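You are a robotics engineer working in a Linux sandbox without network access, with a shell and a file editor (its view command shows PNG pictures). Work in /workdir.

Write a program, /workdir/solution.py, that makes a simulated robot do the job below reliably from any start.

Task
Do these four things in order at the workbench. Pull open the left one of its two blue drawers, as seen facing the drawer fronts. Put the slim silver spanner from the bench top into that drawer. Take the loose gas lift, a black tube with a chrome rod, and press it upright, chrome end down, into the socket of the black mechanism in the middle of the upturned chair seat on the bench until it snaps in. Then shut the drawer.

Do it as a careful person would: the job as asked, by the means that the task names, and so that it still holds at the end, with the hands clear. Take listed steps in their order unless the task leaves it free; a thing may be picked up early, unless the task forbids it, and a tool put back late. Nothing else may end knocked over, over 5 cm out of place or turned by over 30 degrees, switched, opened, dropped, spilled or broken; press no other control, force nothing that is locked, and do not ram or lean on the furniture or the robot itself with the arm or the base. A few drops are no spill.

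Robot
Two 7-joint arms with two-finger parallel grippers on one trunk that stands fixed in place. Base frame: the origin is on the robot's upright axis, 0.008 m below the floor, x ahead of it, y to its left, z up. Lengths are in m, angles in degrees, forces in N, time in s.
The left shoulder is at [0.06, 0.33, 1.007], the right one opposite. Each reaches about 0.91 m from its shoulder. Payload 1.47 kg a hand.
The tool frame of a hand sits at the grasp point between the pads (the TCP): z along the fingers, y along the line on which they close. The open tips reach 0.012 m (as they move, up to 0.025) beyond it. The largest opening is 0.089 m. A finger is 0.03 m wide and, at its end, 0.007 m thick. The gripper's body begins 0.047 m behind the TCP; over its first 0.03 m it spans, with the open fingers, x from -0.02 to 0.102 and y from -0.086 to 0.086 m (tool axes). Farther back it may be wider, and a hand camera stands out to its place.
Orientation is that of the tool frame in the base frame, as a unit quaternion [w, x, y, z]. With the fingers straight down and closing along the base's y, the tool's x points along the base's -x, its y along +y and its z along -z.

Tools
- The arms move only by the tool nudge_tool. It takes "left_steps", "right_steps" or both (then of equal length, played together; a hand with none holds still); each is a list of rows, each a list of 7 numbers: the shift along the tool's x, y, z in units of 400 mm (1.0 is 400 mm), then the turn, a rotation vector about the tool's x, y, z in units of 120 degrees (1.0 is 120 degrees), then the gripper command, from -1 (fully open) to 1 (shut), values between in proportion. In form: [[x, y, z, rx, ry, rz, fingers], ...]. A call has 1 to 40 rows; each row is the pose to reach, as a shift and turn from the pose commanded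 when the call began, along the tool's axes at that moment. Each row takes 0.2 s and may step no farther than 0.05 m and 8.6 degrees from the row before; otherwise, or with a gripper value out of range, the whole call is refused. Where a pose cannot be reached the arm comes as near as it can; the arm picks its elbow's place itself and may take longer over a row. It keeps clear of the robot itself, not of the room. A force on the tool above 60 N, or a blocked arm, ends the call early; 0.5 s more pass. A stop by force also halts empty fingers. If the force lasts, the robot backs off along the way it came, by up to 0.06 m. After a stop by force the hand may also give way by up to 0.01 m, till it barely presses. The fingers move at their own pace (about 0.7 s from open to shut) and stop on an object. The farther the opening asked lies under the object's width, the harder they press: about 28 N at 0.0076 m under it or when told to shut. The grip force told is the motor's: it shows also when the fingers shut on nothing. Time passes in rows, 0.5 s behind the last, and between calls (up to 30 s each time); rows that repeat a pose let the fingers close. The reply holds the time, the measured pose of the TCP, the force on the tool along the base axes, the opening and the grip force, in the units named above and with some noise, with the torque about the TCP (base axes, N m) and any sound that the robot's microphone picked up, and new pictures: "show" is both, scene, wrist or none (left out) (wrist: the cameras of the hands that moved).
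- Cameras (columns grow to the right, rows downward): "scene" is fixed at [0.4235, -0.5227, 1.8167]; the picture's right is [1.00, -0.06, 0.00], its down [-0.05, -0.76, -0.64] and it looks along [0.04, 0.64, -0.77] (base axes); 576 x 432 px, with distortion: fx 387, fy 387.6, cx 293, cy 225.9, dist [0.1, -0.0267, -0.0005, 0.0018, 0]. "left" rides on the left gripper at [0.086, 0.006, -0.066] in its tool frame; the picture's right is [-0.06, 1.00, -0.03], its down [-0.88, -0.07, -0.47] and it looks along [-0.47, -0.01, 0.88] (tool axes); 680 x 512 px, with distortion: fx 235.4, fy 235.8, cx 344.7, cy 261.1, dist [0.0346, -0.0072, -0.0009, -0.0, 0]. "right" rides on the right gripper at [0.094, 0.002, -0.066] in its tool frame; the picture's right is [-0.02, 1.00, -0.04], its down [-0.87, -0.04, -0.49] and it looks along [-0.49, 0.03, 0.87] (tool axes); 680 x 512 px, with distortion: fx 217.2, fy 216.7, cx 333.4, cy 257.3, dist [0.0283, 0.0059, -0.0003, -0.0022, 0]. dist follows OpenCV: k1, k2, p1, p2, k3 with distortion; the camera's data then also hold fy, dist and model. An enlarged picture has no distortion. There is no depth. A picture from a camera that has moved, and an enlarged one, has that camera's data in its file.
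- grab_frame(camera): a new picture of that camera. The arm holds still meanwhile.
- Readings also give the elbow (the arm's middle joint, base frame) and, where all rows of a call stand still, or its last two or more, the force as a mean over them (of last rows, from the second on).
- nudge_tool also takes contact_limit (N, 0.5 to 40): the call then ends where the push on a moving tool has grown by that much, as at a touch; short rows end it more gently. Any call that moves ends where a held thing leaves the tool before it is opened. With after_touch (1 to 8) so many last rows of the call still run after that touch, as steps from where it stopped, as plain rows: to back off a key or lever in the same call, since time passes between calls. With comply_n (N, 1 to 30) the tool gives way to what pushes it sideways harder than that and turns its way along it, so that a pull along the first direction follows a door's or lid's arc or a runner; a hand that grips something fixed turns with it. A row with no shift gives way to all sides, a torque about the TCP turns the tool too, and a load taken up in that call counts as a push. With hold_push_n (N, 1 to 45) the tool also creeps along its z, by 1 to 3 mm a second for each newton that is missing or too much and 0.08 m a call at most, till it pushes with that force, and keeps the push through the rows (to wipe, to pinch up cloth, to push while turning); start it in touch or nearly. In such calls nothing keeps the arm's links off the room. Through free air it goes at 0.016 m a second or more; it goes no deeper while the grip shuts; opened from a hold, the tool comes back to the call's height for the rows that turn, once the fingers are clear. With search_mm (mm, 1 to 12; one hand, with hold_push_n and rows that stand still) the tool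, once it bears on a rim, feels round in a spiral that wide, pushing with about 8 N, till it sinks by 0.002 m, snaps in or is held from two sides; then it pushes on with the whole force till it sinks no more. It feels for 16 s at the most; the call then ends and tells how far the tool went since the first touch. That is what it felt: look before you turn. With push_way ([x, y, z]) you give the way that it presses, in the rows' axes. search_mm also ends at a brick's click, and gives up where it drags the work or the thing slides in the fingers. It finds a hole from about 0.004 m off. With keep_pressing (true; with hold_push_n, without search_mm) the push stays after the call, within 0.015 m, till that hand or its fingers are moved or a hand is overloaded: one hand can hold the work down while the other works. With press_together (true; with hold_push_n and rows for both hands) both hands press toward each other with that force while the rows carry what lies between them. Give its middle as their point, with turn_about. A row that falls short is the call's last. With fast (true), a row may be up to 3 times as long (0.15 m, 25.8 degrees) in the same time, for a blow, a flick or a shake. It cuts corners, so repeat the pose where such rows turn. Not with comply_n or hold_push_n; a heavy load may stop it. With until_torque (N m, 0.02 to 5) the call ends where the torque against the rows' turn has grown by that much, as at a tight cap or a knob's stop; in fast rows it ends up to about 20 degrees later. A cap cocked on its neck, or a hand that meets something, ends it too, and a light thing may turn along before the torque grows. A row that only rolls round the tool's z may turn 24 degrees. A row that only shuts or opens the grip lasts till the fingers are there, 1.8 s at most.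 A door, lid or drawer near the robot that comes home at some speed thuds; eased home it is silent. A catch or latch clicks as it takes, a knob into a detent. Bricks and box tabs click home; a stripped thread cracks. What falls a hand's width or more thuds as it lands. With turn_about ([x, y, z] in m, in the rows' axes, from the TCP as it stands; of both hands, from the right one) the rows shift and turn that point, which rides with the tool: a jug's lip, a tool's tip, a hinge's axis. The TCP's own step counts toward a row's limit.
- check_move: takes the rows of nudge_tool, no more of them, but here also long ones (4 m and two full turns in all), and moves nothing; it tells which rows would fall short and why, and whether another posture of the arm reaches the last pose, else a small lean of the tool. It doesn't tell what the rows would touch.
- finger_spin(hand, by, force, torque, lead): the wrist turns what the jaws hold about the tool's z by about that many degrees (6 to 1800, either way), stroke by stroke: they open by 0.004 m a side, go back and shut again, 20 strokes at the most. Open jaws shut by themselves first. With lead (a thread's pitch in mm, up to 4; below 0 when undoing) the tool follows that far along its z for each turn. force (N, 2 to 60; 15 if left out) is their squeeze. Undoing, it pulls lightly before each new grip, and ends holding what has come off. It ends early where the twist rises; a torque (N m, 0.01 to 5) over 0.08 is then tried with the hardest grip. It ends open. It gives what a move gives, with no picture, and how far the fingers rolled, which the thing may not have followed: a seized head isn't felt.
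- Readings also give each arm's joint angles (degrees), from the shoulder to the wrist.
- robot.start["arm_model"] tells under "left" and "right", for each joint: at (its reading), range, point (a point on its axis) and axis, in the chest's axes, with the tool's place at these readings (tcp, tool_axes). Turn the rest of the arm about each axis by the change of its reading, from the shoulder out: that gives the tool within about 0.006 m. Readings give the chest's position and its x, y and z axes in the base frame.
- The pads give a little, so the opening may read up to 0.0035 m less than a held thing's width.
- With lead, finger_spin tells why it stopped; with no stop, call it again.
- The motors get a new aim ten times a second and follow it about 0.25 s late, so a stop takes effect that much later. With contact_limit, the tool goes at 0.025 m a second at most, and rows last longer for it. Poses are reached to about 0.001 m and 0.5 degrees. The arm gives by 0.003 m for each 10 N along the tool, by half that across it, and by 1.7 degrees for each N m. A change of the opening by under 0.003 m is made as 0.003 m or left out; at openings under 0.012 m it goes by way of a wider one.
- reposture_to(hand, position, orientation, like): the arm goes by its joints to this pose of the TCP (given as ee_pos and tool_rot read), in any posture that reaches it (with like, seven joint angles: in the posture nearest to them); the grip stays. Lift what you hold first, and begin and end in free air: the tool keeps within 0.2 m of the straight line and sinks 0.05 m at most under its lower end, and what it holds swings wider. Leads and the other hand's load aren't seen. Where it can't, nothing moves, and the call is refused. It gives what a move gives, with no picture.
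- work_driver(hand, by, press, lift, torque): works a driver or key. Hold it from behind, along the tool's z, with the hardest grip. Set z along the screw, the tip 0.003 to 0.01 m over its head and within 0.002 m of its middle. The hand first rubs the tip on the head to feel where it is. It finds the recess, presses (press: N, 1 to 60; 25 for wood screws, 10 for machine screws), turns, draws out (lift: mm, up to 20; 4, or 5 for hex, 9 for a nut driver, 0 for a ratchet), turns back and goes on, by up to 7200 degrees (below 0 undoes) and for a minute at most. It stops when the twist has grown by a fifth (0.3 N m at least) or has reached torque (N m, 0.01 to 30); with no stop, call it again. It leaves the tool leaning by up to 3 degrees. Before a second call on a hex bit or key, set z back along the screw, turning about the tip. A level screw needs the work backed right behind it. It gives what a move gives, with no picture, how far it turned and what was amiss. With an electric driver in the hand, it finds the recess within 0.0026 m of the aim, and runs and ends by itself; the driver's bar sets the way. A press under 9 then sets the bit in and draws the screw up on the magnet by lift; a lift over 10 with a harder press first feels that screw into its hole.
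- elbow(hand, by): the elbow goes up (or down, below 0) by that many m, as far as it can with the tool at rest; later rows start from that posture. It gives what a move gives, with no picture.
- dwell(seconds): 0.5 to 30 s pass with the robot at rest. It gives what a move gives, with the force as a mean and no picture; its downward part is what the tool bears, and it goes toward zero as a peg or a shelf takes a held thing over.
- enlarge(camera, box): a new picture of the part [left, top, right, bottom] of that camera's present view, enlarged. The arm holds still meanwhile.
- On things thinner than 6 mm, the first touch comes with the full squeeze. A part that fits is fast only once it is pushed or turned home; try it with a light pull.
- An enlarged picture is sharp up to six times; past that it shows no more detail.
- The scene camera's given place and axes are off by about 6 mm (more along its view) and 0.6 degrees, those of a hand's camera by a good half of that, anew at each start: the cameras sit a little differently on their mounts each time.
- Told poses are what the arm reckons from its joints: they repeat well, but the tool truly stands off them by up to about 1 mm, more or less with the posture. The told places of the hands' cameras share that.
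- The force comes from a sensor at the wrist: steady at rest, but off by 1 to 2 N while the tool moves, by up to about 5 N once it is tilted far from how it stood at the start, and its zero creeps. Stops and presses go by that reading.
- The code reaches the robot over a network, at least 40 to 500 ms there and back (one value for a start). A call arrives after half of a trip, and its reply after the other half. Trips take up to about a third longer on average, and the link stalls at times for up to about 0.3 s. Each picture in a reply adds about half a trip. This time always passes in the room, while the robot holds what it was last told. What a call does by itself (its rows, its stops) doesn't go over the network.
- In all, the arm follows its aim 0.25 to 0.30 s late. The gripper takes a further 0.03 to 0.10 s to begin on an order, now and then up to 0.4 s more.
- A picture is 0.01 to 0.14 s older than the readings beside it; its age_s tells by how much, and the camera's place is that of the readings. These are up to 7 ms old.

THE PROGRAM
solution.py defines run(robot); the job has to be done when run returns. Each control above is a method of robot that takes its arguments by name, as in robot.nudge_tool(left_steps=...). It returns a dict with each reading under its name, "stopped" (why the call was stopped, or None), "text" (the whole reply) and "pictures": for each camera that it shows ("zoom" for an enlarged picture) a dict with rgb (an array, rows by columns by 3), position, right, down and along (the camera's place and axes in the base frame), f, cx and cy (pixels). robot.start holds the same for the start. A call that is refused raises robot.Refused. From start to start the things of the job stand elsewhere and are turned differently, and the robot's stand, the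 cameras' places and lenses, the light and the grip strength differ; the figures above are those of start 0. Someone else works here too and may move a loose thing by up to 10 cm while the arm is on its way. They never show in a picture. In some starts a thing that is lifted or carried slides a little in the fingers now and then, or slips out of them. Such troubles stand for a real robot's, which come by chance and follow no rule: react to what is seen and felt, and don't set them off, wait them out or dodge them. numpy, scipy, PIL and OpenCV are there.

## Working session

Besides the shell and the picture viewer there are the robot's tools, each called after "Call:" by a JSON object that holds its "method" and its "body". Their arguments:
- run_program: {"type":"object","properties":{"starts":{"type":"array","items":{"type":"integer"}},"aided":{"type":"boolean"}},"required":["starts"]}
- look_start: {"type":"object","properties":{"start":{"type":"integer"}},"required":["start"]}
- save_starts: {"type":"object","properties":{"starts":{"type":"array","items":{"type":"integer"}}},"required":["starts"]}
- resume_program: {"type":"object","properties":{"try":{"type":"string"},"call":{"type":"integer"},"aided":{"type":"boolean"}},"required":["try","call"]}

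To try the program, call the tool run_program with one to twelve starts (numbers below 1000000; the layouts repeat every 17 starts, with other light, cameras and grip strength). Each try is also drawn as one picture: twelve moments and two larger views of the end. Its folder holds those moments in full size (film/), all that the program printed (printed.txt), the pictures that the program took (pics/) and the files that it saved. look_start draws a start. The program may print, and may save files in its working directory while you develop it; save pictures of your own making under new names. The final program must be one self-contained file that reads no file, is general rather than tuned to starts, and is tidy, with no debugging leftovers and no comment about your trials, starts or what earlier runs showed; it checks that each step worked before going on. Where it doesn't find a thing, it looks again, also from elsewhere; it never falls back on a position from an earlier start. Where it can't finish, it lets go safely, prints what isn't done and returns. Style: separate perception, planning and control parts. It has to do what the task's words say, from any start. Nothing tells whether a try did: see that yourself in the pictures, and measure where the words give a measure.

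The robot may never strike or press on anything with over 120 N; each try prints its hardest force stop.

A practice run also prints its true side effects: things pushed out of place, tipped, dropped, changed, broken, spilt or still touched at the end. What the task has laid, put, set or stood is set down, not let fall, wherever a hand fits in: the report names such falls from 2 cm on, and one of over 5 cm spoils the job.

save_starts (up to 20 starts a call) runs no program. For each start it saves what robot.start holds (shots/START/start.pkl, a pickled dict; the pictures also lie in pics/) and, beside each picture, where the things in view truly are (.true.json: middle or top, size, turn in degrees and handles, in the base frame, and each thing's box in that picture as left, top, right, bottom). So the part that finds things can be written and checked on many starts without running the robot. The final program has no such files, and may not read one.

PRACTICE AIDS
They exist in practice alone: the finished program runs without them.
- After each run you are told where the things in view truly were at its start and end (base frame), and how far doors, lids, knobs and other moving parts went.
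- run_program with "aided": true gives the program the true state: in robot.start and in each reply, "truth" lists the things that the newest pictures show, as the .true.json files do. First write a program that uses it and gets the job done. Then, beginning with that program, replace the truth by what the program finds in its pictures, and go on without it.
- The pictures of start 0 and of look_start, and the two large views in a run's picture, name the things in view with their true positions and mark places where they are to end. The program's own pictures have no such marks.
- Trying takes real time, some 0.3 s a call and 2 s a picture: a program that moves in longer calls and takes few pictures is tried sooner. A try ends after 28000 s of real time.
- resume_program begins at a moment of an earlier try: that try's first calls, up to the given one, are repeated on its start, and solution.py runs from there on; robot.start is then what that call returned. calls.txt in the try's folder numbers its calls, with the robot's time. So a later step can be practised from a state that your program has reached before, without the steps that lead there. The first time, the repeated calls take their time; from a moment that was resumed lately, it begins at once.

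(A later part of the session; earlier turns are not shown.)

View /workdir/dev/v.png

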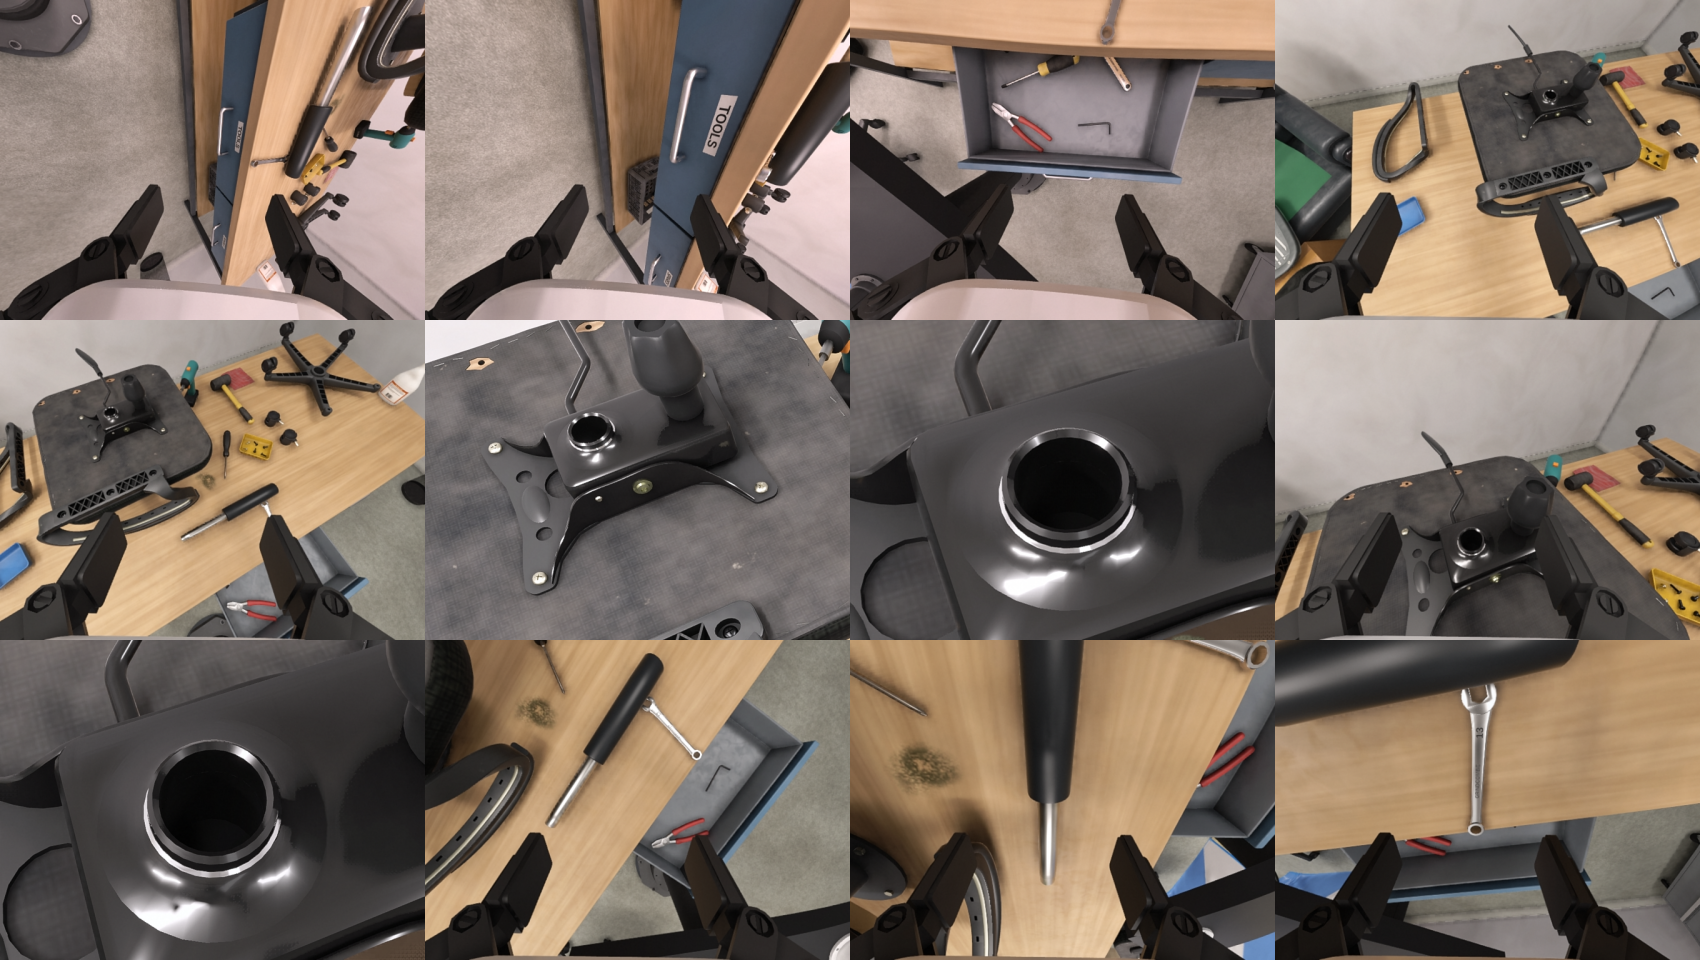

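```bash
cd /workdir && ls && ls src dev runs && cat src/10_head.py
```

```text
dev
pics
runs
shots
solution.py
src
start0
dev:
a1.py
a2.py
a3.py
a4.py
a5.py
a6.py
a7.py
base.py
build.sh
common.py
e1.py
e2.py
e3.py
e4.py
e5.py
e6.py
hook.py
kin.py
like.py
m0.png
m1.png
m2.png
m3.png
m4.png
mont.py
o1.txt
o2.txt
sol.py
sum.py
t1.py
t2.py
v.png

runs:
002_start0
003_start0
004_start0
005_start0
006_start0
008_start11
009_start12
009_start14
009_start18
009_start2
009_start21
009_start22
009_start26
009_start27
009_start28
009_start32
009_start4
009_start9

src:
10_head.py
20_view.py
22_bench.py
30_plan.py
40_arm.py
"""Open the left drawer, lay the spanner in it, press the gas lift into the seat, shut the drawer.

The file has four parts: geometry helpers, perception (pictures to places), planning (places to hand
poses) and control (hand poses to robot calls, with a check after each step).
Lengths are in m, forces in N, and angles in degrees unless they are joint vectors (radians).
"""
from dataclasses import dataclass, replace

import cv2
import numpy as np
from scipy import ndimage
from scipy.optimize import least_squares
from scipy.spatial.transform import Rotation

UP = np.array([0.0, 0.0, 1.0])

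# The robot.
FULL_OPENING = 0.089
FINGER_HALF_WIDTH = 0.015
FINGER_THICKNESS = 0.007
STAND_FRONT = 0.16          # x of the front face of the beam that carries the arms

# The shapes of the things.
TUBE_RADIUS = 0.025
TUBE_LENGTH = 0.235
ROD_RADIUS = 0.014
ROD_LENGTH = 0.166          # the part that stands out of the tube
SOCKET_RADIUS = 0.0145
SOCKET_DEPTH = 0.036
SPANNER_LENGTH = 0.175
SPANNER_WIDTH = 0.013
SEAT_WIDTH = 0.48
HANDLE_LENGTH = 0.14
HANDLE_STANDOFF = 0.034     # from the middle of the bar to the drawer's face
DRAWER_WIDTH = 0.52


# ======================================================================================================
# Geometry
# ======================================================================================================

def unit(v):
    v = np.asarray(v, float)
    return v / np.linalg.norm(v, axis=-1, keepdims=True)


def level(v):
    """The horizontal part of a vector."""
    return np.asarray(v, float) * [1, 1, 0]


def distance(a, b):
    return float(np.linalg.norm(np.asarray(a) - b))


def angle_between(a, b):
    return float(np.degrees(np.arccos(np.clip(unit(a) @ unit(b), -1, 1))))


def heading(degrees):
    return np.array([np.cos(np.radians(degrees)), np.sin(np.radians(degrees)), 0.0])


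def turn(axis, degrees):
    return Rotation.from_rotvec(unit(axis) * np.radians(degrees)).as_matrix()


def tool_axes(z, x):
    """The rotation whose third axis is z and whose first axis is as near to x as it can be."""
    z = unit(z)
    x = unit(x - z * (z @ x))
    return np.column_stack([x, np.cross(z, x), z])


def span(a, b, count):
    return np.linspace(np.asarray(a, float), np.asarray(b, float), count)


def grid(*values):
    """All combinations of the given coordinate values, one point a row."""
    return np.stack(np.meshgrid(*values, indexing="ij"), -1).reshape(-1, len(values))


def tip_reach(opening):
    """How far the fingertips stand beyond the TCP: the fingers swing on 55 mm links."""
    return np.sqrt(0.055 ** 2 - (opening / 2 - 0.009) ** 2) - 0.030


@dataclass(frozen=True)
class Pose:
    """A frame: its origin and, as columns, its axes."""
    position: np.ndarray
    axes: np.ndarray

    def to_base(self, points):
        return np.asarray(points, float) @ self.axes.T + self.position

    def to_local(self, points):
        return (np.asarray(points, float) - self.position) @ self.axes

    def shifted(self, by):
        return replace(self, position=self.position + by)

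    def at_height(self, z):
        return self.shifted((z - self.position[2]) * UP)


class Bench(Pose):
    """A frame on the top's front edge: x to the right as seen facing the drawers, y inward, z up."""

    @classmethod
    def facing(cls, point, inward):
        return cls(np.asarray(point, float), np.column_stack([np.cross(inward, UP), inward, UP]))

    @property
    def right(self):
        return self.axes[:, 0]

    @property
    def inward(self):
        return self.axes[:, 1]

    @property
    def top(self):
        return self.position[2]


@dataclass(frozen=True)
class Bar:
    """A long thing: a point on its axis and the axis' direction."""
    point: np.ndarray
    along: np.ndarray
```

```bash
cd /workdir && cat src/20_view.py src/22_bench.py
```

```text
# ======================================================================================================
# Perception
# ======================================================================================================

def brightness(rgb):
    return np.log(rgb.mean(-1) + 8)


def warmth(rgb):
    return np.log((rgb[..., 0] + rgb[..., 1] + 16) / (2 * rgb[..., 2] + 16))


def blur(image, sigma):
    return cv2.GaussianBlur(np.asarray(image, np.float32), (0, 0), sigma)


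def ramp(value, zero_at, one_at):
    return np.clip((value - zero_at) / (one_at - zero_at), 0, 1).astype(np.float32)


def opened(mask, rows, columns):
    return cv2.morphologyEx(mask.astype(np.uint8), cv2.MORPH_OPEN, np.ones((rows, columns), np.uint8)) > 0


def pick(image, pixels):
    """The image's values at fractional (column, row) places."""
    return ndimage.map_coordinates(image, [pixels[..., 1], pixels[..., 0]], order=1, mode="nearest")


class Sheet:
    """A raster on a plane in the room, on which pictures can be compared in true size."""

    def __init__(self, origin, first, second, first_range, second_range, cell):
        self.origin, self.first, self.second, self.cell = origin, first, second, cell
        self.a, self.b = np.meshgrid(np.arange(*first_range, cell), np.arange(*second_range, cell))
        self.points = origin + self.a[..., None] * first + self.b[..., None] * second

    @classmethod
    def around(cls, centre, half, cell):
        return cls(centre, heading(0), heading(90), (-half, half), (-half, half), cell)

    def direction(self, degrees):
        return np.cos(np.radians(degrees)) * self.first + np.sin(np.radians(degrees)) * self.second

    def stencil(self, half, degrees=0.0):
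        """Coordinates along and across a direction, for drawing a template of this sheet's scale."""
        steps = np.arange(-int(half / self.cell), int(half / self.cell) + 1) * self.cell
        a, b = np.meshgrid(steps, steps)
        c, s = heading(degrees)[:2]
        return c * a + s * b, c * b - s * a


def correlate(image, template):
    return cv2.filter2D(np.asarray(image, np.float32), -1, np.asarray(template, np.float32),
                        borderType=cv2.BORDER_CONSTANT)


def share(mask):
    """A template that takes the mean over a mask."""
    return mask / max(mask.sum(), 1)


def peak(score):
    return np.unravel_index(np.argmax(score), score.shape)


class View:
    """A picture with its camera. For a hand's camera, also the hand's pose and the mount's correction."""

    def __init__(self, picture, hand=None, opening=FULL_OPENING, mount_shift=(0, 0, 0)):
        self.rgb = np.asarray(picture["rgb"], np.float32)
        self.hand = hand
        self.position = np.array(picture["position"], float)
        self.axes = np.column_stack([picture["right"], picture["down"], picture["along"]])
        self.focal = np.array([picture["f"], picture.get("fy", picture["f"])], float)
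        self.centre = np.array([picture["cx"], picture["cy"]], float)
        self.dist = np.array(picture.get("dist", np.zeros(5)), float)
        self.size = np.array(self.rgb.shape[1::-1])
        self.free = np.ones(self.rgb.shape[:2], np.uint8)
        if hand is not None:
            self.position += hand.axes @ mount_shift
            self._mask_own_hand(opening)

    def _mask_own_hand(self, opening):
        gap, tip = opening / 2, tip_reach(opening)
        parts = [grid([-0.03, 0.03], [-0.09, 0.09], [-0.041, -0.06])]
        for side in (-1, 1):
            parts.append(grid([-0.018, 0.018], side * (gap + np.array([-0.002, 0.011])), [tip + 0.002, -0.05]))
            parts.append(np.vstack([grid([-0.02, 0.022], side * (gap + np.array([0, 0.028])), [tip - 0.038]),
                                    grid([-0.02, 0.022], side * (gap + np.array([0, 0.075])), [-0.05])]))
        for part in parts:
            outline = cv2.convexHull(self.project(self.hand.to_base(part)).astype(np.int32))
            cv2.fillConvexPoly(self.free, outline, 0)

    def project(self, points):
        local = (np.asarray(points, float) - self.position) @ self.axes
        depth = np.maximum(local[..., 2], 1e-3)
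        x, y = local[..., 0] / depth, local[..., 1] / depth
        k1, k2, p1, p2, k3 = self.dist
        r2 = x * x + y * y
        gain = 1 + r2 * (k1 + r2 * (k2 + r2 * k3))
        bent = np.stack([x * gain + 2 * p1 * x * y + p2 * (r2 + 2 * x * x),
                         y * gain + 2 * p2 * x * y + p1 * (r2 + 2 * y * y)], -1)
        return np.where((r2 < 4)[..., None], bent, np.stack([x, y], -1)) * self.focal + self.centre

    def rays(self, pixels):
        flat = (np.asarray(pixels, float).reshape(-1, 1, 2) - self.centre) / self.focal
        straight = cv2.undistortPoints(flat, np.eye(3), self.dist).reshape(-1, 2)
        return unit(np.column_stack([straight, np.ones(len(straight))]) @ self.axes.T)

    def on(self, points):
        """The colours at a raster of points, and which of the points the picture shows."""
        pixels = np.clip(self.project(points), -9, 9999).astype(np.float32)
        rgb = cv2.remap(self.rgb, pixels, None, cv2.INTER_LINEAR, borderMode=cv2.BORDER_REPLICATE)
        return rgb, cv2.remap(self.free, pixels, None, cv2.INTER_NEAREST) > 0

    def normals(self, points, along, outward):
        """The pixels of points on an outline, and the outline's outward normals in the picture."""
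        pixels = self.project(points)
        normals = unit(self.project(points + 1e-4 * along) - pixels)[..., ::-1] * [1, -1]
        away = self.project(points + 1e-4 * outward) - pixels
        return pixels, normals * np.sign((normals * away).sum(-1, keepdims=True))

    def edges(self, pixels, normals, reach):
        """The steepest dark-to-light step along each normal, and its contrast."""
        steps = np.arange(-reach - 3, reach + 3.01, 0.25)
        profiles = pick(self.rgb.mean(-1), pixels[:, None] + steps[:, None] * normals[:, None])
        slopes = ndimage.gaussian_filter1d(profiles, 3, axis=1, order=1)
        rows, best = np.arange(len(pixels)), 12 + np.argmax(slopes[:, 12:-12], 1)
        before, at, after = (slopes[rows, best + k] for k in (-1, 0, 1))
        fine = np.clip(0.5 * (after - before) / np.maximum(2 * at - before - after, 1e-6), -1, 1)
        contrast = np.log((profiles[rows, best + 10] + 8) / (profiles[rows, best - 10] + 8))
        return pixels + (steps[best] + 0.25 * fine)[:, None] * normals, contrast


def finger_outline():
    """Points on the outline of the open fingers as their camera sees it: place, tangent, outward."""
    gap, tip, half = FULL_OPENING / 2, tip_reach(FULL_OPENING), FINGER_HALF_WIDTH
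    back = gap + FINGER_THICKNESS
    lines = [((-0.011, gap, tip), (0.011, gap, tip), (0, -1, 1), 12),
             ((-half, gap, tip - 0.004), (-half, gap, tip - 0.03), (-1, -1, 0), 14),
             ((half, back, tip - 0.002), (half, back, tip - 0.010), (1, 1, 0), 8),
             ((half, gap + 0.003, tip), (half, back - 0.0015, tip), (1, 0, 1), 4)]
    rows = [np.array([point, unit(np.subtract(b, a)), outward]) * [1, side, 1]
            for side in (-1, 1) for a, b, outward, count in lines for point in span(a, b, count)]
    return np.array(rows).transpose(1, 0, 2)


def find_mount_shift(views):
    """How far a hand's camera truly stands from its told place (tool axes), judged by its open fingers."""
    points, along, outward = finger_outline()
    steps = np.arange(-0.013, 0.0131, 0.001)
    shifts = grid(steps, steps, steps)
    score, normals = -10 * np.linalg.norm(shifts, axis=1) ** 2, []
    for view in views:
        axes = view.hand.axes
        normals.append(view.normals(view.hand.to_base(points), along @ axes.T, outward @ axes.T)[1])
        pixels = view.project(view.hand.to_base(points - shifts[:, None]))
        light = blur(brightness(view.rgb), 0.8)
        step = pick(light, pixels + 1.5 * normals[-1]) - pick(light, pixels - 1.5 * normals[-1])
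        score += np.tanh(np.maximum(step, -0.5 * step) / 0.5).mean(1) / len(views)
    if score.max() < 0.3:
        return None
    guess = shifts[np.argmax(score)]
    found = [view.edges(view.project(view.hand.to_base(points - guess)), normal, 3)
             for view, normal in zip(views, normals)]

    def misfit(shift):
        return np.concatenate([
            ((view.project(view.hand.to_base(points - shift)) - edge) * normal).sum(1)[contrast > 0.2]
            for view, normal, (edge, contrast) in zip(views, normals, found)])

    return least_squares(misfit, guess, loss="soft_l1", f_scale=0.5, x_scale=1e-3).x


def wood_and_grey(view):
    """The warmth that this camera gives to the bench's wood and to the room's greys."""
    rgb = blur(view.rgb, 3)[::4, ::4]
    values = warmth(rgb)[(view.free[::4, ::4] > 0) & (rgb.mean(-1) > np.percentile(rgb.mean(-1), 35))]
    grey, wood = np.percentile(values, [15, 85])
    for _ in range(5):
        warm = values > (grey + wood) / 2
        grey, wood = np.median(values[~warm]), np.median(values[warm])
    return wood, grey


def woodiness(view, points, tones):
    """Warmth on a scale from grey (0) to wood (1); blue lies below zero."""
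    rgb, seen = view.on(points)
    return (blur(warmth(rgb), 1) - tones[1]) / (tones[0] - tones[1]), seen


def find_top_height(views, tones):
    """The height at which the cameras agree best about the wooden top and the flat things on it."""
    heights, scores = np.arange(0.55, 0.95, 0.005), []
    for z in heights:
        sheet = Sheet(z * UP, heading(0), heading(90), (0.2, 1.2), (-0.7, 0.9), 0.006)
        details = []
        for view, tone in zip(views, tones):
            rgb, seen = view.on(sheet.points)
            light = brightness(rgb)
            detail = blur(light, 1) - blur(light, 3)
            wooden = blur(seen & (warmth(rgb) > np.mean(tone)), 5) > 0.55
            details.append(np.tanh(detail / 0.05) * (wooden & (blur(seen, 3) > 0.97)))
        scores.append(sum((a * b).sum() for i, a in enumerate(details) for b in details[:i]))
    return heights[np.argmax(ndimage.gaussian_filter1d(np.array(scores), 1))]


def find_bench(views):
    """The bench's frame, roughly: the top's height, and its front edge as the cameras outline it."""
    tones = [wood_and_grey(view) for view in views]
    top = find_top_height(views, tones)
    sheet = Sheet(top * UP, heading(0), heading(90), (0.2, 1.2), (-0.7, 0.9), 0.003)
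    votes, looks = 0, 0
    for view, tone in zip(views, tones):
        wood, seen = woodiness(view, sheet.points, tone)
        votes, looks = votes + ramp(wood, 0.3, 0.7) * seen, looks + seen
    wooden = (2 * votes - 1.6 * looks)[looks > 0]
    points = sheet.points[looks > 0]
    offsets = np.arange(-1.5, 1.5, sheet.cell)
    step = np.repeat([1.0, -1.0], 15)

    def best_edge(angles):
        sums = [np.histogram(points @ heading(a), offsets, weights=wooden)[0] for a in angles]
        score = np.array([np.convolve(s, step, "same") for s in sums]) * (offsets[:-1] > 0.2)
        row, column = peak(score)
        return angles[row], offsets[column], score.max() * sheet.cell / 15

    angle = best_edge(np.arange(-90, 90, 2.0))[0]
    angle, offset, strength = best_edge(angle + np.arange(-3, 3, 0.2))
    return Bench.facing(offset * heading(angle) + top * UP, heading(angle)) if strength > 1 else None


def blue_fronts(view, sheet):
    """The mask of the blue drawer fronts on an upright sheet."""
    wood, seen = woodiness(view, sheet.points, wood_and_grey(view))
    return opened(seen & (wood < -0.45), int(0.012 / sheet.cell), int(0.04 / sheet.cell))


def find_left_drawer(view, bench):
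    """The middle of the leftmost blue drawer front, roughly."""
    sheet = Sheet(bench.to_base([0, 0.015, 0]), bench.right, UP, (-1, 1.2), (-0.2, 0), 0.004)
    blue = blue_fronts(view, sheet)
    columns = np.flatnonzero(opened(blue.any(0)[None], 1, int(0.12 / sheet.cell)))
    if not len(columns):
        return None
    return bench.to_base([sheet.a[0, columns[0]] + DRAWER_WIDTH / 2, 0.015, sheet.b[blue].mean()])


def find_seat(views, bench):
    """The middle of the seat's upper face, roughly: the big square over the bench that is dark in all views."""
    best = (0.45, None)
    for height in np.arange(0.06, 0.36, 0.02):
        sheet = Sheet(bench.to_base([0, 0, height]), bench.right, bench.inward, (-1, 1.2), (-0.1, 1.2), 0.01)
        dark, looks = 0, 0
        for view in views:
            rgb, seen = view.on(sheet.points)
            light = rgb.mean(-1) / np.percentile(view.rgb[::4, ::4].mean(-1), 85)
            dark, looks = dark + ramp(light, 0.7, 0.5) * seen, looks + seen
        ring = np.max(np.abs(sheet.stencil(SEAT_WIDTH / 2 + 0.1)), 0)
        inside, outside = (correlate(dark, share(part)) / (correlate(looks, share(part)) + 0.1)
                           for part in (ring < SEAT_WIDTH / 2, ring >= SEAT_WIDTH / 2))
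        score = (inside - 0.7 * outside) * (sheet.b > 0.15)
        if score.max() > best[0]:
            best = (score.max(), sheet.points[peak(score)])
    return best[1]
```

```bash
cd /workdir && cat src/30_plan.py src/40_arm.py dev/hook.py dev/common.py dev/build.sh
```

```text
# ======================================================================================================
# Planning
# ======================================================================================================

class Chain:
    """An arm's kinematics."""

    def __init__(self, model, chest):
        self.rest = np.radians(model["at"])
        self.limits = np.radians(model["range"]) + [0.08, -0.08]
        self.points = chest.to_base(model["point"])
        self.directions = unit(model["axis"]) @ chest.axes.T
        self.tool = Pose(chest.to_base(model["tcp"]), chest.axes @ np.array(model["tool_axes"]).T)
        self.shoulder, elbow, wrist = self.points[[0, 3, 5]]
        self.length = distance(self.shoulder, elbow) + distance(elbow, wrist)
        offset = self.tool.to_local(wrist)
        self.wrist_back, self.wrist_aside = -offset[2], np.hypot(*offset[:2])

    def slack(self, pose):
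        """How much farther the arm could stretch at this pose; below zero the pose is out of reach."""
        x, y, z = pose.to_local(self.shoulder)
        return self.length - np.hypot(z + self.wrist_back, np.hypot(x, y) - self.wrist_aside)

    def outward(self, point):
        return unit(level(point - self.shoulder))

    def forward(self, joints):
        """For rows of joint angles: the TCP, the tool's axes, and each joint's point and direction."""
        rotation, shift = np.tile(np.eye(3), (len(joints), 1, 1)), np.zeros((len(joints), 3))
        points, directions = [], []
        for point, direction, angle in zip(self.points, self.directions, (joints - self.rest).T):
            points.append(rotation @ point + shift)
            directions.append(rotation @ direction)
            rotation = rotation @ Rotation.from_rotvec(angle[:, None] * direction).as_matrix()
            shift = points[-1] - rotation @ point
        return (rotation @ self.tool.position + shift, rotation @ self.tool.axes,
                np.stack(points, 1), np.stack(directions, 1))

    def posture(self, pose):
        """Joint angles for a pose with the elbow high and the joints far from their ends, or None."""
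        joints = 0.7 * np.random.default_rng(0).uniform(*self.limits.T, (120, 7))
        for _ in range(70):
            tcp, axes, points, directions = self.forward(joints)
            twist = Rotation.from_matrix(pose.axes @ axes.transpose(0, 2, 1)).as_rotvec()
            error = np.hstack([pose.position - tcp, 0.3 * twist])
            effect = np.concatenate([np.cross(directions, tcp[:, None] - points), 0.3 * directions], 2)
            damped = effect.transpose(0, 2, 1) @ effect + 2e-4 * np.eye(6)
            step = (effect @ np.linalg.solve(damped, error[..., None]))[..., 0]
            step /= np.maximum(1, np.abs(step).max(1, keepdims=True) / 0.4)
            joints = np.clip(joints + step, *self.limits.T)
        reached = np.linalg.norm(error, axis=1) < 0.002
        strain = ((2 * (joints - self.limits.mean(1)) / np.ptp(self.limits, axis=1)) ** 2).sum(1)
        return joints[np.argmin(strain - 3 * points[:, 3, 2] + 1e3 * ~reached)] if reached.any() else None


def pitched(forward, degrees):
    """Tool axes that point forward and down by so many degrees, with the camera on the upper side."""
    c, s = heading(degrees)[:2]
    return tool_axes(c * forward - s * UP, s * forward + c * UP)


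def between(start, end, step, turn_step, eased=False):
    """Poses on the straight way from one pose to another, no farther apart than the steps."""
    twist = Rotation.from_matrix(start.axes.T @ end.axes).as_rotvec()
    count = max(distance(start.position, end.position) / step, np.degrees(np.linalg.norm(twist)) / turn_step)
    parts = np.linspace(0, 1, int(np.ceil(count * (1.5 if eased else 1) + 1e-6)) + 1)[1:]
    if eased:
        parts = parts * parts * (3 - 2 * parts)
    return [Pose(start.position + part * (end.position - start.position),
                 start.axes @ Rotation.from_rotvec(part * twist).as_matrix()) for part in parts]


def rest_pose(chain, bench):
    """High over the bench's level, ahead of the arm's own shoulder and clear of the other arm."""
    forward = heading(10 * np.sign(chain.shoulder[1]))
    return Pose(chain.shoulder + 0.38 * forward, pitched(forward, 70)).at_height(bench.top + 0.42)


def handle_axes(bench, pitch):
    """Tool axes that face the drawer, with the fingers closing across its bar."""
    return tool_axes(pitched(bench.inward, pitch)[:, 2], -bench.right)


def handle_look(bench, handle, pitch, aside, away):
    axes = handle_axes(bench, pitch)
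    return Pose(handle - away * axes[:, 2] + aside * bench.right, axes)


# ======================================================================================================
# Control
# ======================================================================================================

class Failure(Exception):
    """A step did not work."""


class Rig:
    """The link to the robot: its newest readings, the sounds heard, and the scene camera."""

    def __init__(self, robot):
        self.robot = robot
        self.readings = robot.start
        self.sounds = []
        self.left, self.right = Arm(self, "left"), Arm(self, "right")

    def act(self, tool, **arguments):
        self.readings = getattr(self.robot, tool)(**arguments)
        if self.readings.get("heard"):
            self.sounds.append(str(self.readings["heard"]))
        return self.readings["stopped"]

    def picture(self, camera):
        return self.robot.grab_frame(camera=camera)["pictures"][camera]

    def enlarged(self, camera, view, centre, width):
        """An enlarged picture that spans at least this width round a point."""
        height = np.clip(view.focal[1] * width / max((centre - view.position) @ view.axes[:, 2], 0.01),
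                         view.size[1] / 6, view.size[1] - 2)
        half = view.size * height / view.size[1] / 2
        middle = np.clip(view.project(centre), half, view.size - half)
        box = [int(v) for v in (*(middle - half), *(middle + half))]
        return self.robot.enlarge(camera=camera, box=box)["pictures"]["zoom"]


class Arm:
    """One arm with its gripper and camera."""

    def __init__(self, rig, name):
        self.rig, self.name = rig, name
        start = rig.readings
        chest = Pose(np.array(start["chest position"]), np.array(start["chest axes"]).T)
        self.chain = Chain(start["arm_model"][name], chest)
        self.asked_opening = 0.0 if self.reading("grasp_force") > 10 else min(self.opening, FULL_OPENING)
        self.mount_shift = np.zeros(3)

    def reading(self, key):
        return np.array(self.rig.readings[f"{self.name}_{key}"], float)

    @property
    def pose(self):
        return Pose(self.reading("ee_pos"), Rotation.from_quat(np.roll(self.reading("tool_rot"), -1)).as_matrix())

    @property
    def opening(self):
        return float(self.reading("width"))

    @property
    def force(self):
        return self.reading("force")

    def view(self, picture):
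        return View(picture, self.pose, self.opening, self.mount_shift)

    def look(self):
        return self.view(self.rig.picture(self.name))

    def look_closer(self, view, centre, width):
        return self.view(self.rig.enlarged(self.name, view, centre, width))

    def _rows(self, poses):
        now = self.pose
        fingers = np.clip(1 - 2 * self.asked_opening / FULL_OPENING, -1, 1)
        rows = [[*now.to_local(pose.position) / 0.4,
                 *Rotation.from_matrix(now.axes.T @ pose.axes).as_rotvec(degrees=True) / 120, fingers]
                for pose in poses]
        return {f"{self.name}_steps": np.array(rows).tolist()}

    def follow(self, poses, **options):
        """Goes through the poses, one a row. Returns why it was stopped, or None."""
        for first in range(0, len(poses), 40):
            stopped = self.rig.act("nudge_tool", **self._rows(poses[first:first + 40]), **options)
            if stopped:
                return stopped
        return None

    def move(self, pose, step=0.035, turn_step=7, eased=False, opening=None, **options):
        if opening is not None:
            self.asked_opening = opening
        return self.follow(between(self.pose, pose, step, turn_step, eased), **options)

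    def grip(self, opening, **options):
        return self.move(self.pose, opening=opening, **options)

    def can_reach(self, *poses):
        return "every row is in reach" in self.rig.robot.check_move(**self._rows(poses))["text"]

    def travel(self, pose):
        """Goes through free air to a pose, and into a relaxed posture."""
        joints = self.chain.posture(pose)
        if joints is None:
            raise Failure(f"a pose is out of the {self.name} arm's reach")
        self.rig.act("reposture_to", hand=self.name, position=pose.position.tolist(),
                     orientation=np.roll(Rotation.from_matrix(pose.axes).as_quat(), 1).tolist(),
                     like=np.degrees(joints).tolist())



# ---- development hook (not part of the final program)
import pickle as _pk, sys as _sys, time as _time
np.set_printoptions(precision=4, suppress=True, linewidth=200)
_log = open("log.txt", "w")
def LOG(*a): print(*a, file=_log, flush=True)
def _where():
    f = _sys._getframe(2); out = []
    while f:
        n = f.f_code.co_name
        if n == 'run': break
        if n not in ('follow', 'move', '<listcomp>', '<lambda>', '<genexpr>', 'look', 'attempt'): out.append(n)
        f = f.f_back
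    return '<'.join(out[:3])
_act = Rig.act
def _act2(self, tool, **kw):
    h = kw.get('hand') or ('left' if 'left_steps' in kw or tool == 'dwell' else 'right')
    try: r = _act(self, tool, **kw)
    except Exception as e:
        LOG('REFUSED', _where(), tool, e); raise
    l = self.readings
    extra = {k: v for k, v in l.items() if not k.startswith(('left', 'right', 'chest', 'stop')) and k not in ('t', 'text', 'pictures', 'truth', 'arm_model')}
    LOG(l['t'], _where(), h[0], tool[:3], l[h + '_ee_pos'], 'F', l[h + '_force'], 'T', l[h + '_wrist_torque'], 'w', l[h + '_width'], 'q', [round(x) for x in l[h + '_joint angles']], (r or '')[:130], extra or '')
    return r
Rig.act = _act2
_view = Arm.view; _n = [0]; TAG = ['']; _truth = [None]
def _picture(self, camera):
    x = self.robot.grab_frame(camera=camera); _truth[0] = x.get('truth'); return x['pictures'][camera]
Rig.picture = _picture
def _view2(self, picture):
    v = _view(self, picture); _n[0] += 1
    name = 'v%03d_%s_%s.pkl' % (_n[0], self.name[0], TAG[0] or _where().replace('<', '-'))
    q = dict(picture); q['rgb'] = cv2.imencode('.png', np.asarray(picture['rgb']))[1]
    _pk.dump(dict(pic=q, p=v.hand.position, R=v.hand.axes, w=self.opening, shift=self.mount_shift, truth=_truth[0]), open(name, 'wb'))
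    LOG('   view', name)
    return v
Arm.view = _view2
import pickle,json,numpy as np,cv2,glob,os
from PIL import Image
np.set_printoptions(precision=4,suppress=True,linewidth=160)
def load(s):
    d=pickle.load(open(f'/workdir/shots/{s}/start.pkl','rb'))
    T={}
    for c in ['scene','left','right']:
        for t in json.load(open(f'/workdir/shots/{s}/pics/000_{c}.true.json'))['things']: T[t['name']]=t
    return d,T
def frame(T):
    h=np.array(T['tool drawer']['handles'][0]);m=np.array(T['tilt mechanism']['centre'])
    c=np.array(T['tool drawer']['centre'])
    a=np.arctan2(*(m-h)[[1,0]])-np.arctan2(0.272,0.597)
    n=np.array([np.cos(a),np.sin(a),0]);u=np.array([n[1],-n[0],0])
    o=h.copy();o[2]=m[2]-0.234
    return o,np.array([u,n,[0,0,1.]]).T
def proj(p,X):
    R=np.array([p['right'],p['down'],p['along']]);Y=(X-np.array(p['position']))@R.T
    x=Y[...,0]/Y[...,2];y=Y[...,1]/Y[...,2]
    k=p.get('dist',None)
    if k is not None:
        r=x*x+y*y;g=1+k[0]*r+k[1]*r*r+k[4]*r**3
        x,y=x*g+2*k[2]*x*y+k[3]*(r+2*x*x),y*g+k[2]*(r+2*y*y)+2*k[3]*x*y
    return np.stack([x*p['f']+p['cx'],y*p.get('fy',p['f'])+p['cy']],-1)
def lp(f):
    f=glob.glob(f if f.startswith('/') else '/workdir/runs/'+f)[0]
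    p=json.load(open(f[:-4]+'.json'))
    p={k:(np.array(v) if isinstance(v,list) else v) for k,v in p.items()}
    p['rgb']=np.array(Image.open(f).convert('RGB'));return p
def ray(p,uv):
    K=np.array([[p['f'],0,p['cx']],[0,p.get('fy',p['f']),p['cy']],[0,0,1]])
    x=cv2.undistortPoints(np.array(uv,float).reshape(-1,1,2),K,np.array(p.get('dist',[0]*5),float)).reshape(-1,2)
    d=np.c_[x,np.ones(len(x))]@np.array([p['right'],p['down'],p['along']]);return d/np.linalg.norm(d,axis=1)[:,None]
def tri(obs):
    A=np.zeros((3,3));b=np.zeros(3)
    for p,uv in obs:
        d=ray(p,uv)[0];M=np.eye(3)-np.outer(d,d);A+=M;b+=M@p['position']
    return np.linalg.solve(A,b)
def onz(p,uv,z):
    d=ray(p,uv);return p['position']+d*((z-p['position'][2])/d[:,2])[:,None]
def handpose(d,c):
    import sol
    q=d[c+'_tool_rot'];return sol.Pose(np.array(d[c+'_ee_pos']),sol.Rotation.from_quat([*q[1:],q[0]]).as_matrix())
def lv(f):
    import sol
    d=pickle.load(open(f,'rb'));p=dict(d['pic']);p['rgb']=cv2.imdecode(p['rgb'],1)
    v=sol.View(p,sol.Pose(d['p'],d['R']),d['w'],d['shift']);v.truth={t['name']:t for t in d['truth'] or []};v.file=f;return v
def views(run,tag): return [lv(f) for f in sorted(glob.glob(f'{run}/v*_{tag}.pkl'))]
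def truebench(run):
    import sol
    d,T=load(int(run.split('start')[1])%17);o,B=frame(T);return sol.Bench(o,B),T
def save(ims,cols,f='/workdir/dev/v.png'):
    ims=[np.clip(i if i.ndim==3 else np.dstack([i]*3),0,255).astype('u1') for i in ims];h=max(i.shape[0] for i in ims);w=max(i.shape[1] for i in ims)
    out=np.zeros((h*((len(ims)+cols-1)//cols),w*cols,3),'u1')
    for k,i in enumerate(ims): out[k//cols*h:k//cols*h+i.shape[0],k%cols*w:k%cols*w+i.shape[1]]=i
    Image.fromarray(out).save(f)
RUNS=sorted(glob.glob('/workdir/runs/009_*'))
#!/bin/bash
cd /workdir; cat src/*.py > dev/sol.py
```

```bash
cd /workdir && cat dev/e6.py; cat dev/mont.py
```

```text
def run(robot):
    rig=Rig(robot);L,Rr=rig.left,rig.right;st=robot.start
    T={t['name']:t for t in st['truth']}
    h=np.array(T['tool drawer']['handles'][0]);m=np.array(T['tilt mechanism']['centre'])
    b=Bench.facing([h[0],h[1],m[2]-.234],heading(np.degrees(np.arctan2(*(m-h)[[1,0]])-np.arctan2(0.272,0.597))));u,n=b.right,b.inward
    for a in(L,Rr):
        TAG[0]='start';a.mount_shift=find_mount_shift([a.view(st['pictures'][a.name])])
    def look(a,tag): TAG[0]=tag;return a.look()
    Rr.travel(rest_pose(Rr.chain,b));L.travel(rest_pose(L.chain,b))
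    Rr.travel(handle_look(b,h,55,-.05,.30));look(Rr,'h1')
    Rr.move(handle_look(b,h,25,.03,.15).__class__(handle_look(b,h,25,.03,.15).position,handle_axes(b,45)));look(Rr,'h2')
    A=handle_axes(b,45);G=Pose(h-.006*A[:,2],A)
    Rr.move(G.shifted(-.045*A[:,2]),opening=.034);Rr.move(G,step=.004,contact_limit=6);Rr.grip(0,comply_n=3)
    d=min(.26,((h+.034*n-.26*u)[0]-.18)/n[0]);p=Rr.pose
    txt=robot.check_move(**Rr._rows([p.shifted(-k*n) for k in np.arange(.02,.301,.02)]))['text'];LOG(d,txt)
    while not Rr.can_reach(*between(p,p.shifted(-d*n),.03,9)) and d>.1: d-=.02
    Rr.move(p.shifted(-d*n),step=.012,eased=True,comply_n=5);LOG('pulled',d,(p.position-Rr.pose.position)@b.axes)
    Rr.grip(.034);Rr.move(Rr.pose.shifted(-.04*A[:,2]));Rr.move(Pose(Rr.pose.position+.12*UP+.03*n,handle_axes(b,55)))
    Rr.move(Pose(b.to_base([0,-.1,.12]),handle_axes(b,70)),opening=.089)
    Rr.move(Pose(b.to_base([0,-.16,.16]),pitched(n,75)));look(Rr,'tub')
    Rr.travel(rest_pose(Rr.chain,b))
    sh=b.to_local(L.chain.shoulder)
    for k,du in enumerate((0,-45)):
        L.travel(Pose(L.chain.shoulder+.5*turn(UP,du)@n,pitched(turn(UP,du*.3-15)@n,35)).at_height(b.top+.55));v=look(L,'seat%d'%k)
        L.look_closer(v,b.to_base([-.27,.57,.22]),.3)
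    S=b.to_base([-.282,.597,.268]);o=L.chain.outward(S)
    for k,(back,up,pi) in enumerate(((.13,.14,25),(.07,.13,10))):
        L.move(Pose(S-back*o+up*UP,pitched(o,pi)));v=look(L,'sock%d'%k);L.look_closer(v,S,.09)
    L.move(Pose(S-.35*o+.15*UP,pitched(o,45)))
    c=b.to_base([0,.2,0]);o=L.chain.outward(c)
    L.travel(Pose(c-.15*o+.3*UP,pitched(o,65)));look(L,'top')
    T.update({t['name']:t for t in _truth[0]})
    if 'gas lift' in T:
        a=unit(np.subtract(T['gas lift tube of the bench seat']['centre'],T['gas lift']['centre']));g=T['gas lift']['centre']+(.19-.0985)*a
        L.move(Pose(g+.11*UP,pitched(a,90)));look(L,'lift')
    sp=np.array(T['spanner']['centre']);a=heading(T['spanner']['yaw'])
    P=Pose(sp+.11*UP,pitched(a,90))
    while L.chain.slack(P)<.012: P=P.shifted(-.01*o)
    L.move(P);look(L,'span')
import sys,glob
from PIL import Image,ImageDraw
cols=int(sys.argv[1]);w=int(sys.argv[2]);fs=[]
for a in sys.argv[3:]: fs+=sorted(glob.glob(a))
h=w*3//4
im=Image.new('RGB',(w*cols,h*((len(fs)+cols-1)//cols)))
for i,f in enumerate(fs):
    a=Image.open(f).convert('RGB');k=min(w/a.width,h/a.height);a=a.resize((int(a.width*k),int(a.height*k)),Image.LANCZOS)
    ImageDraw.Draw(a).text((3,3),f[-40:],fill=(255,0,0));im.paste(a,((i%cols)*w,(i//cols)*h))
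im.save('/workdir/dev/v.png')
```

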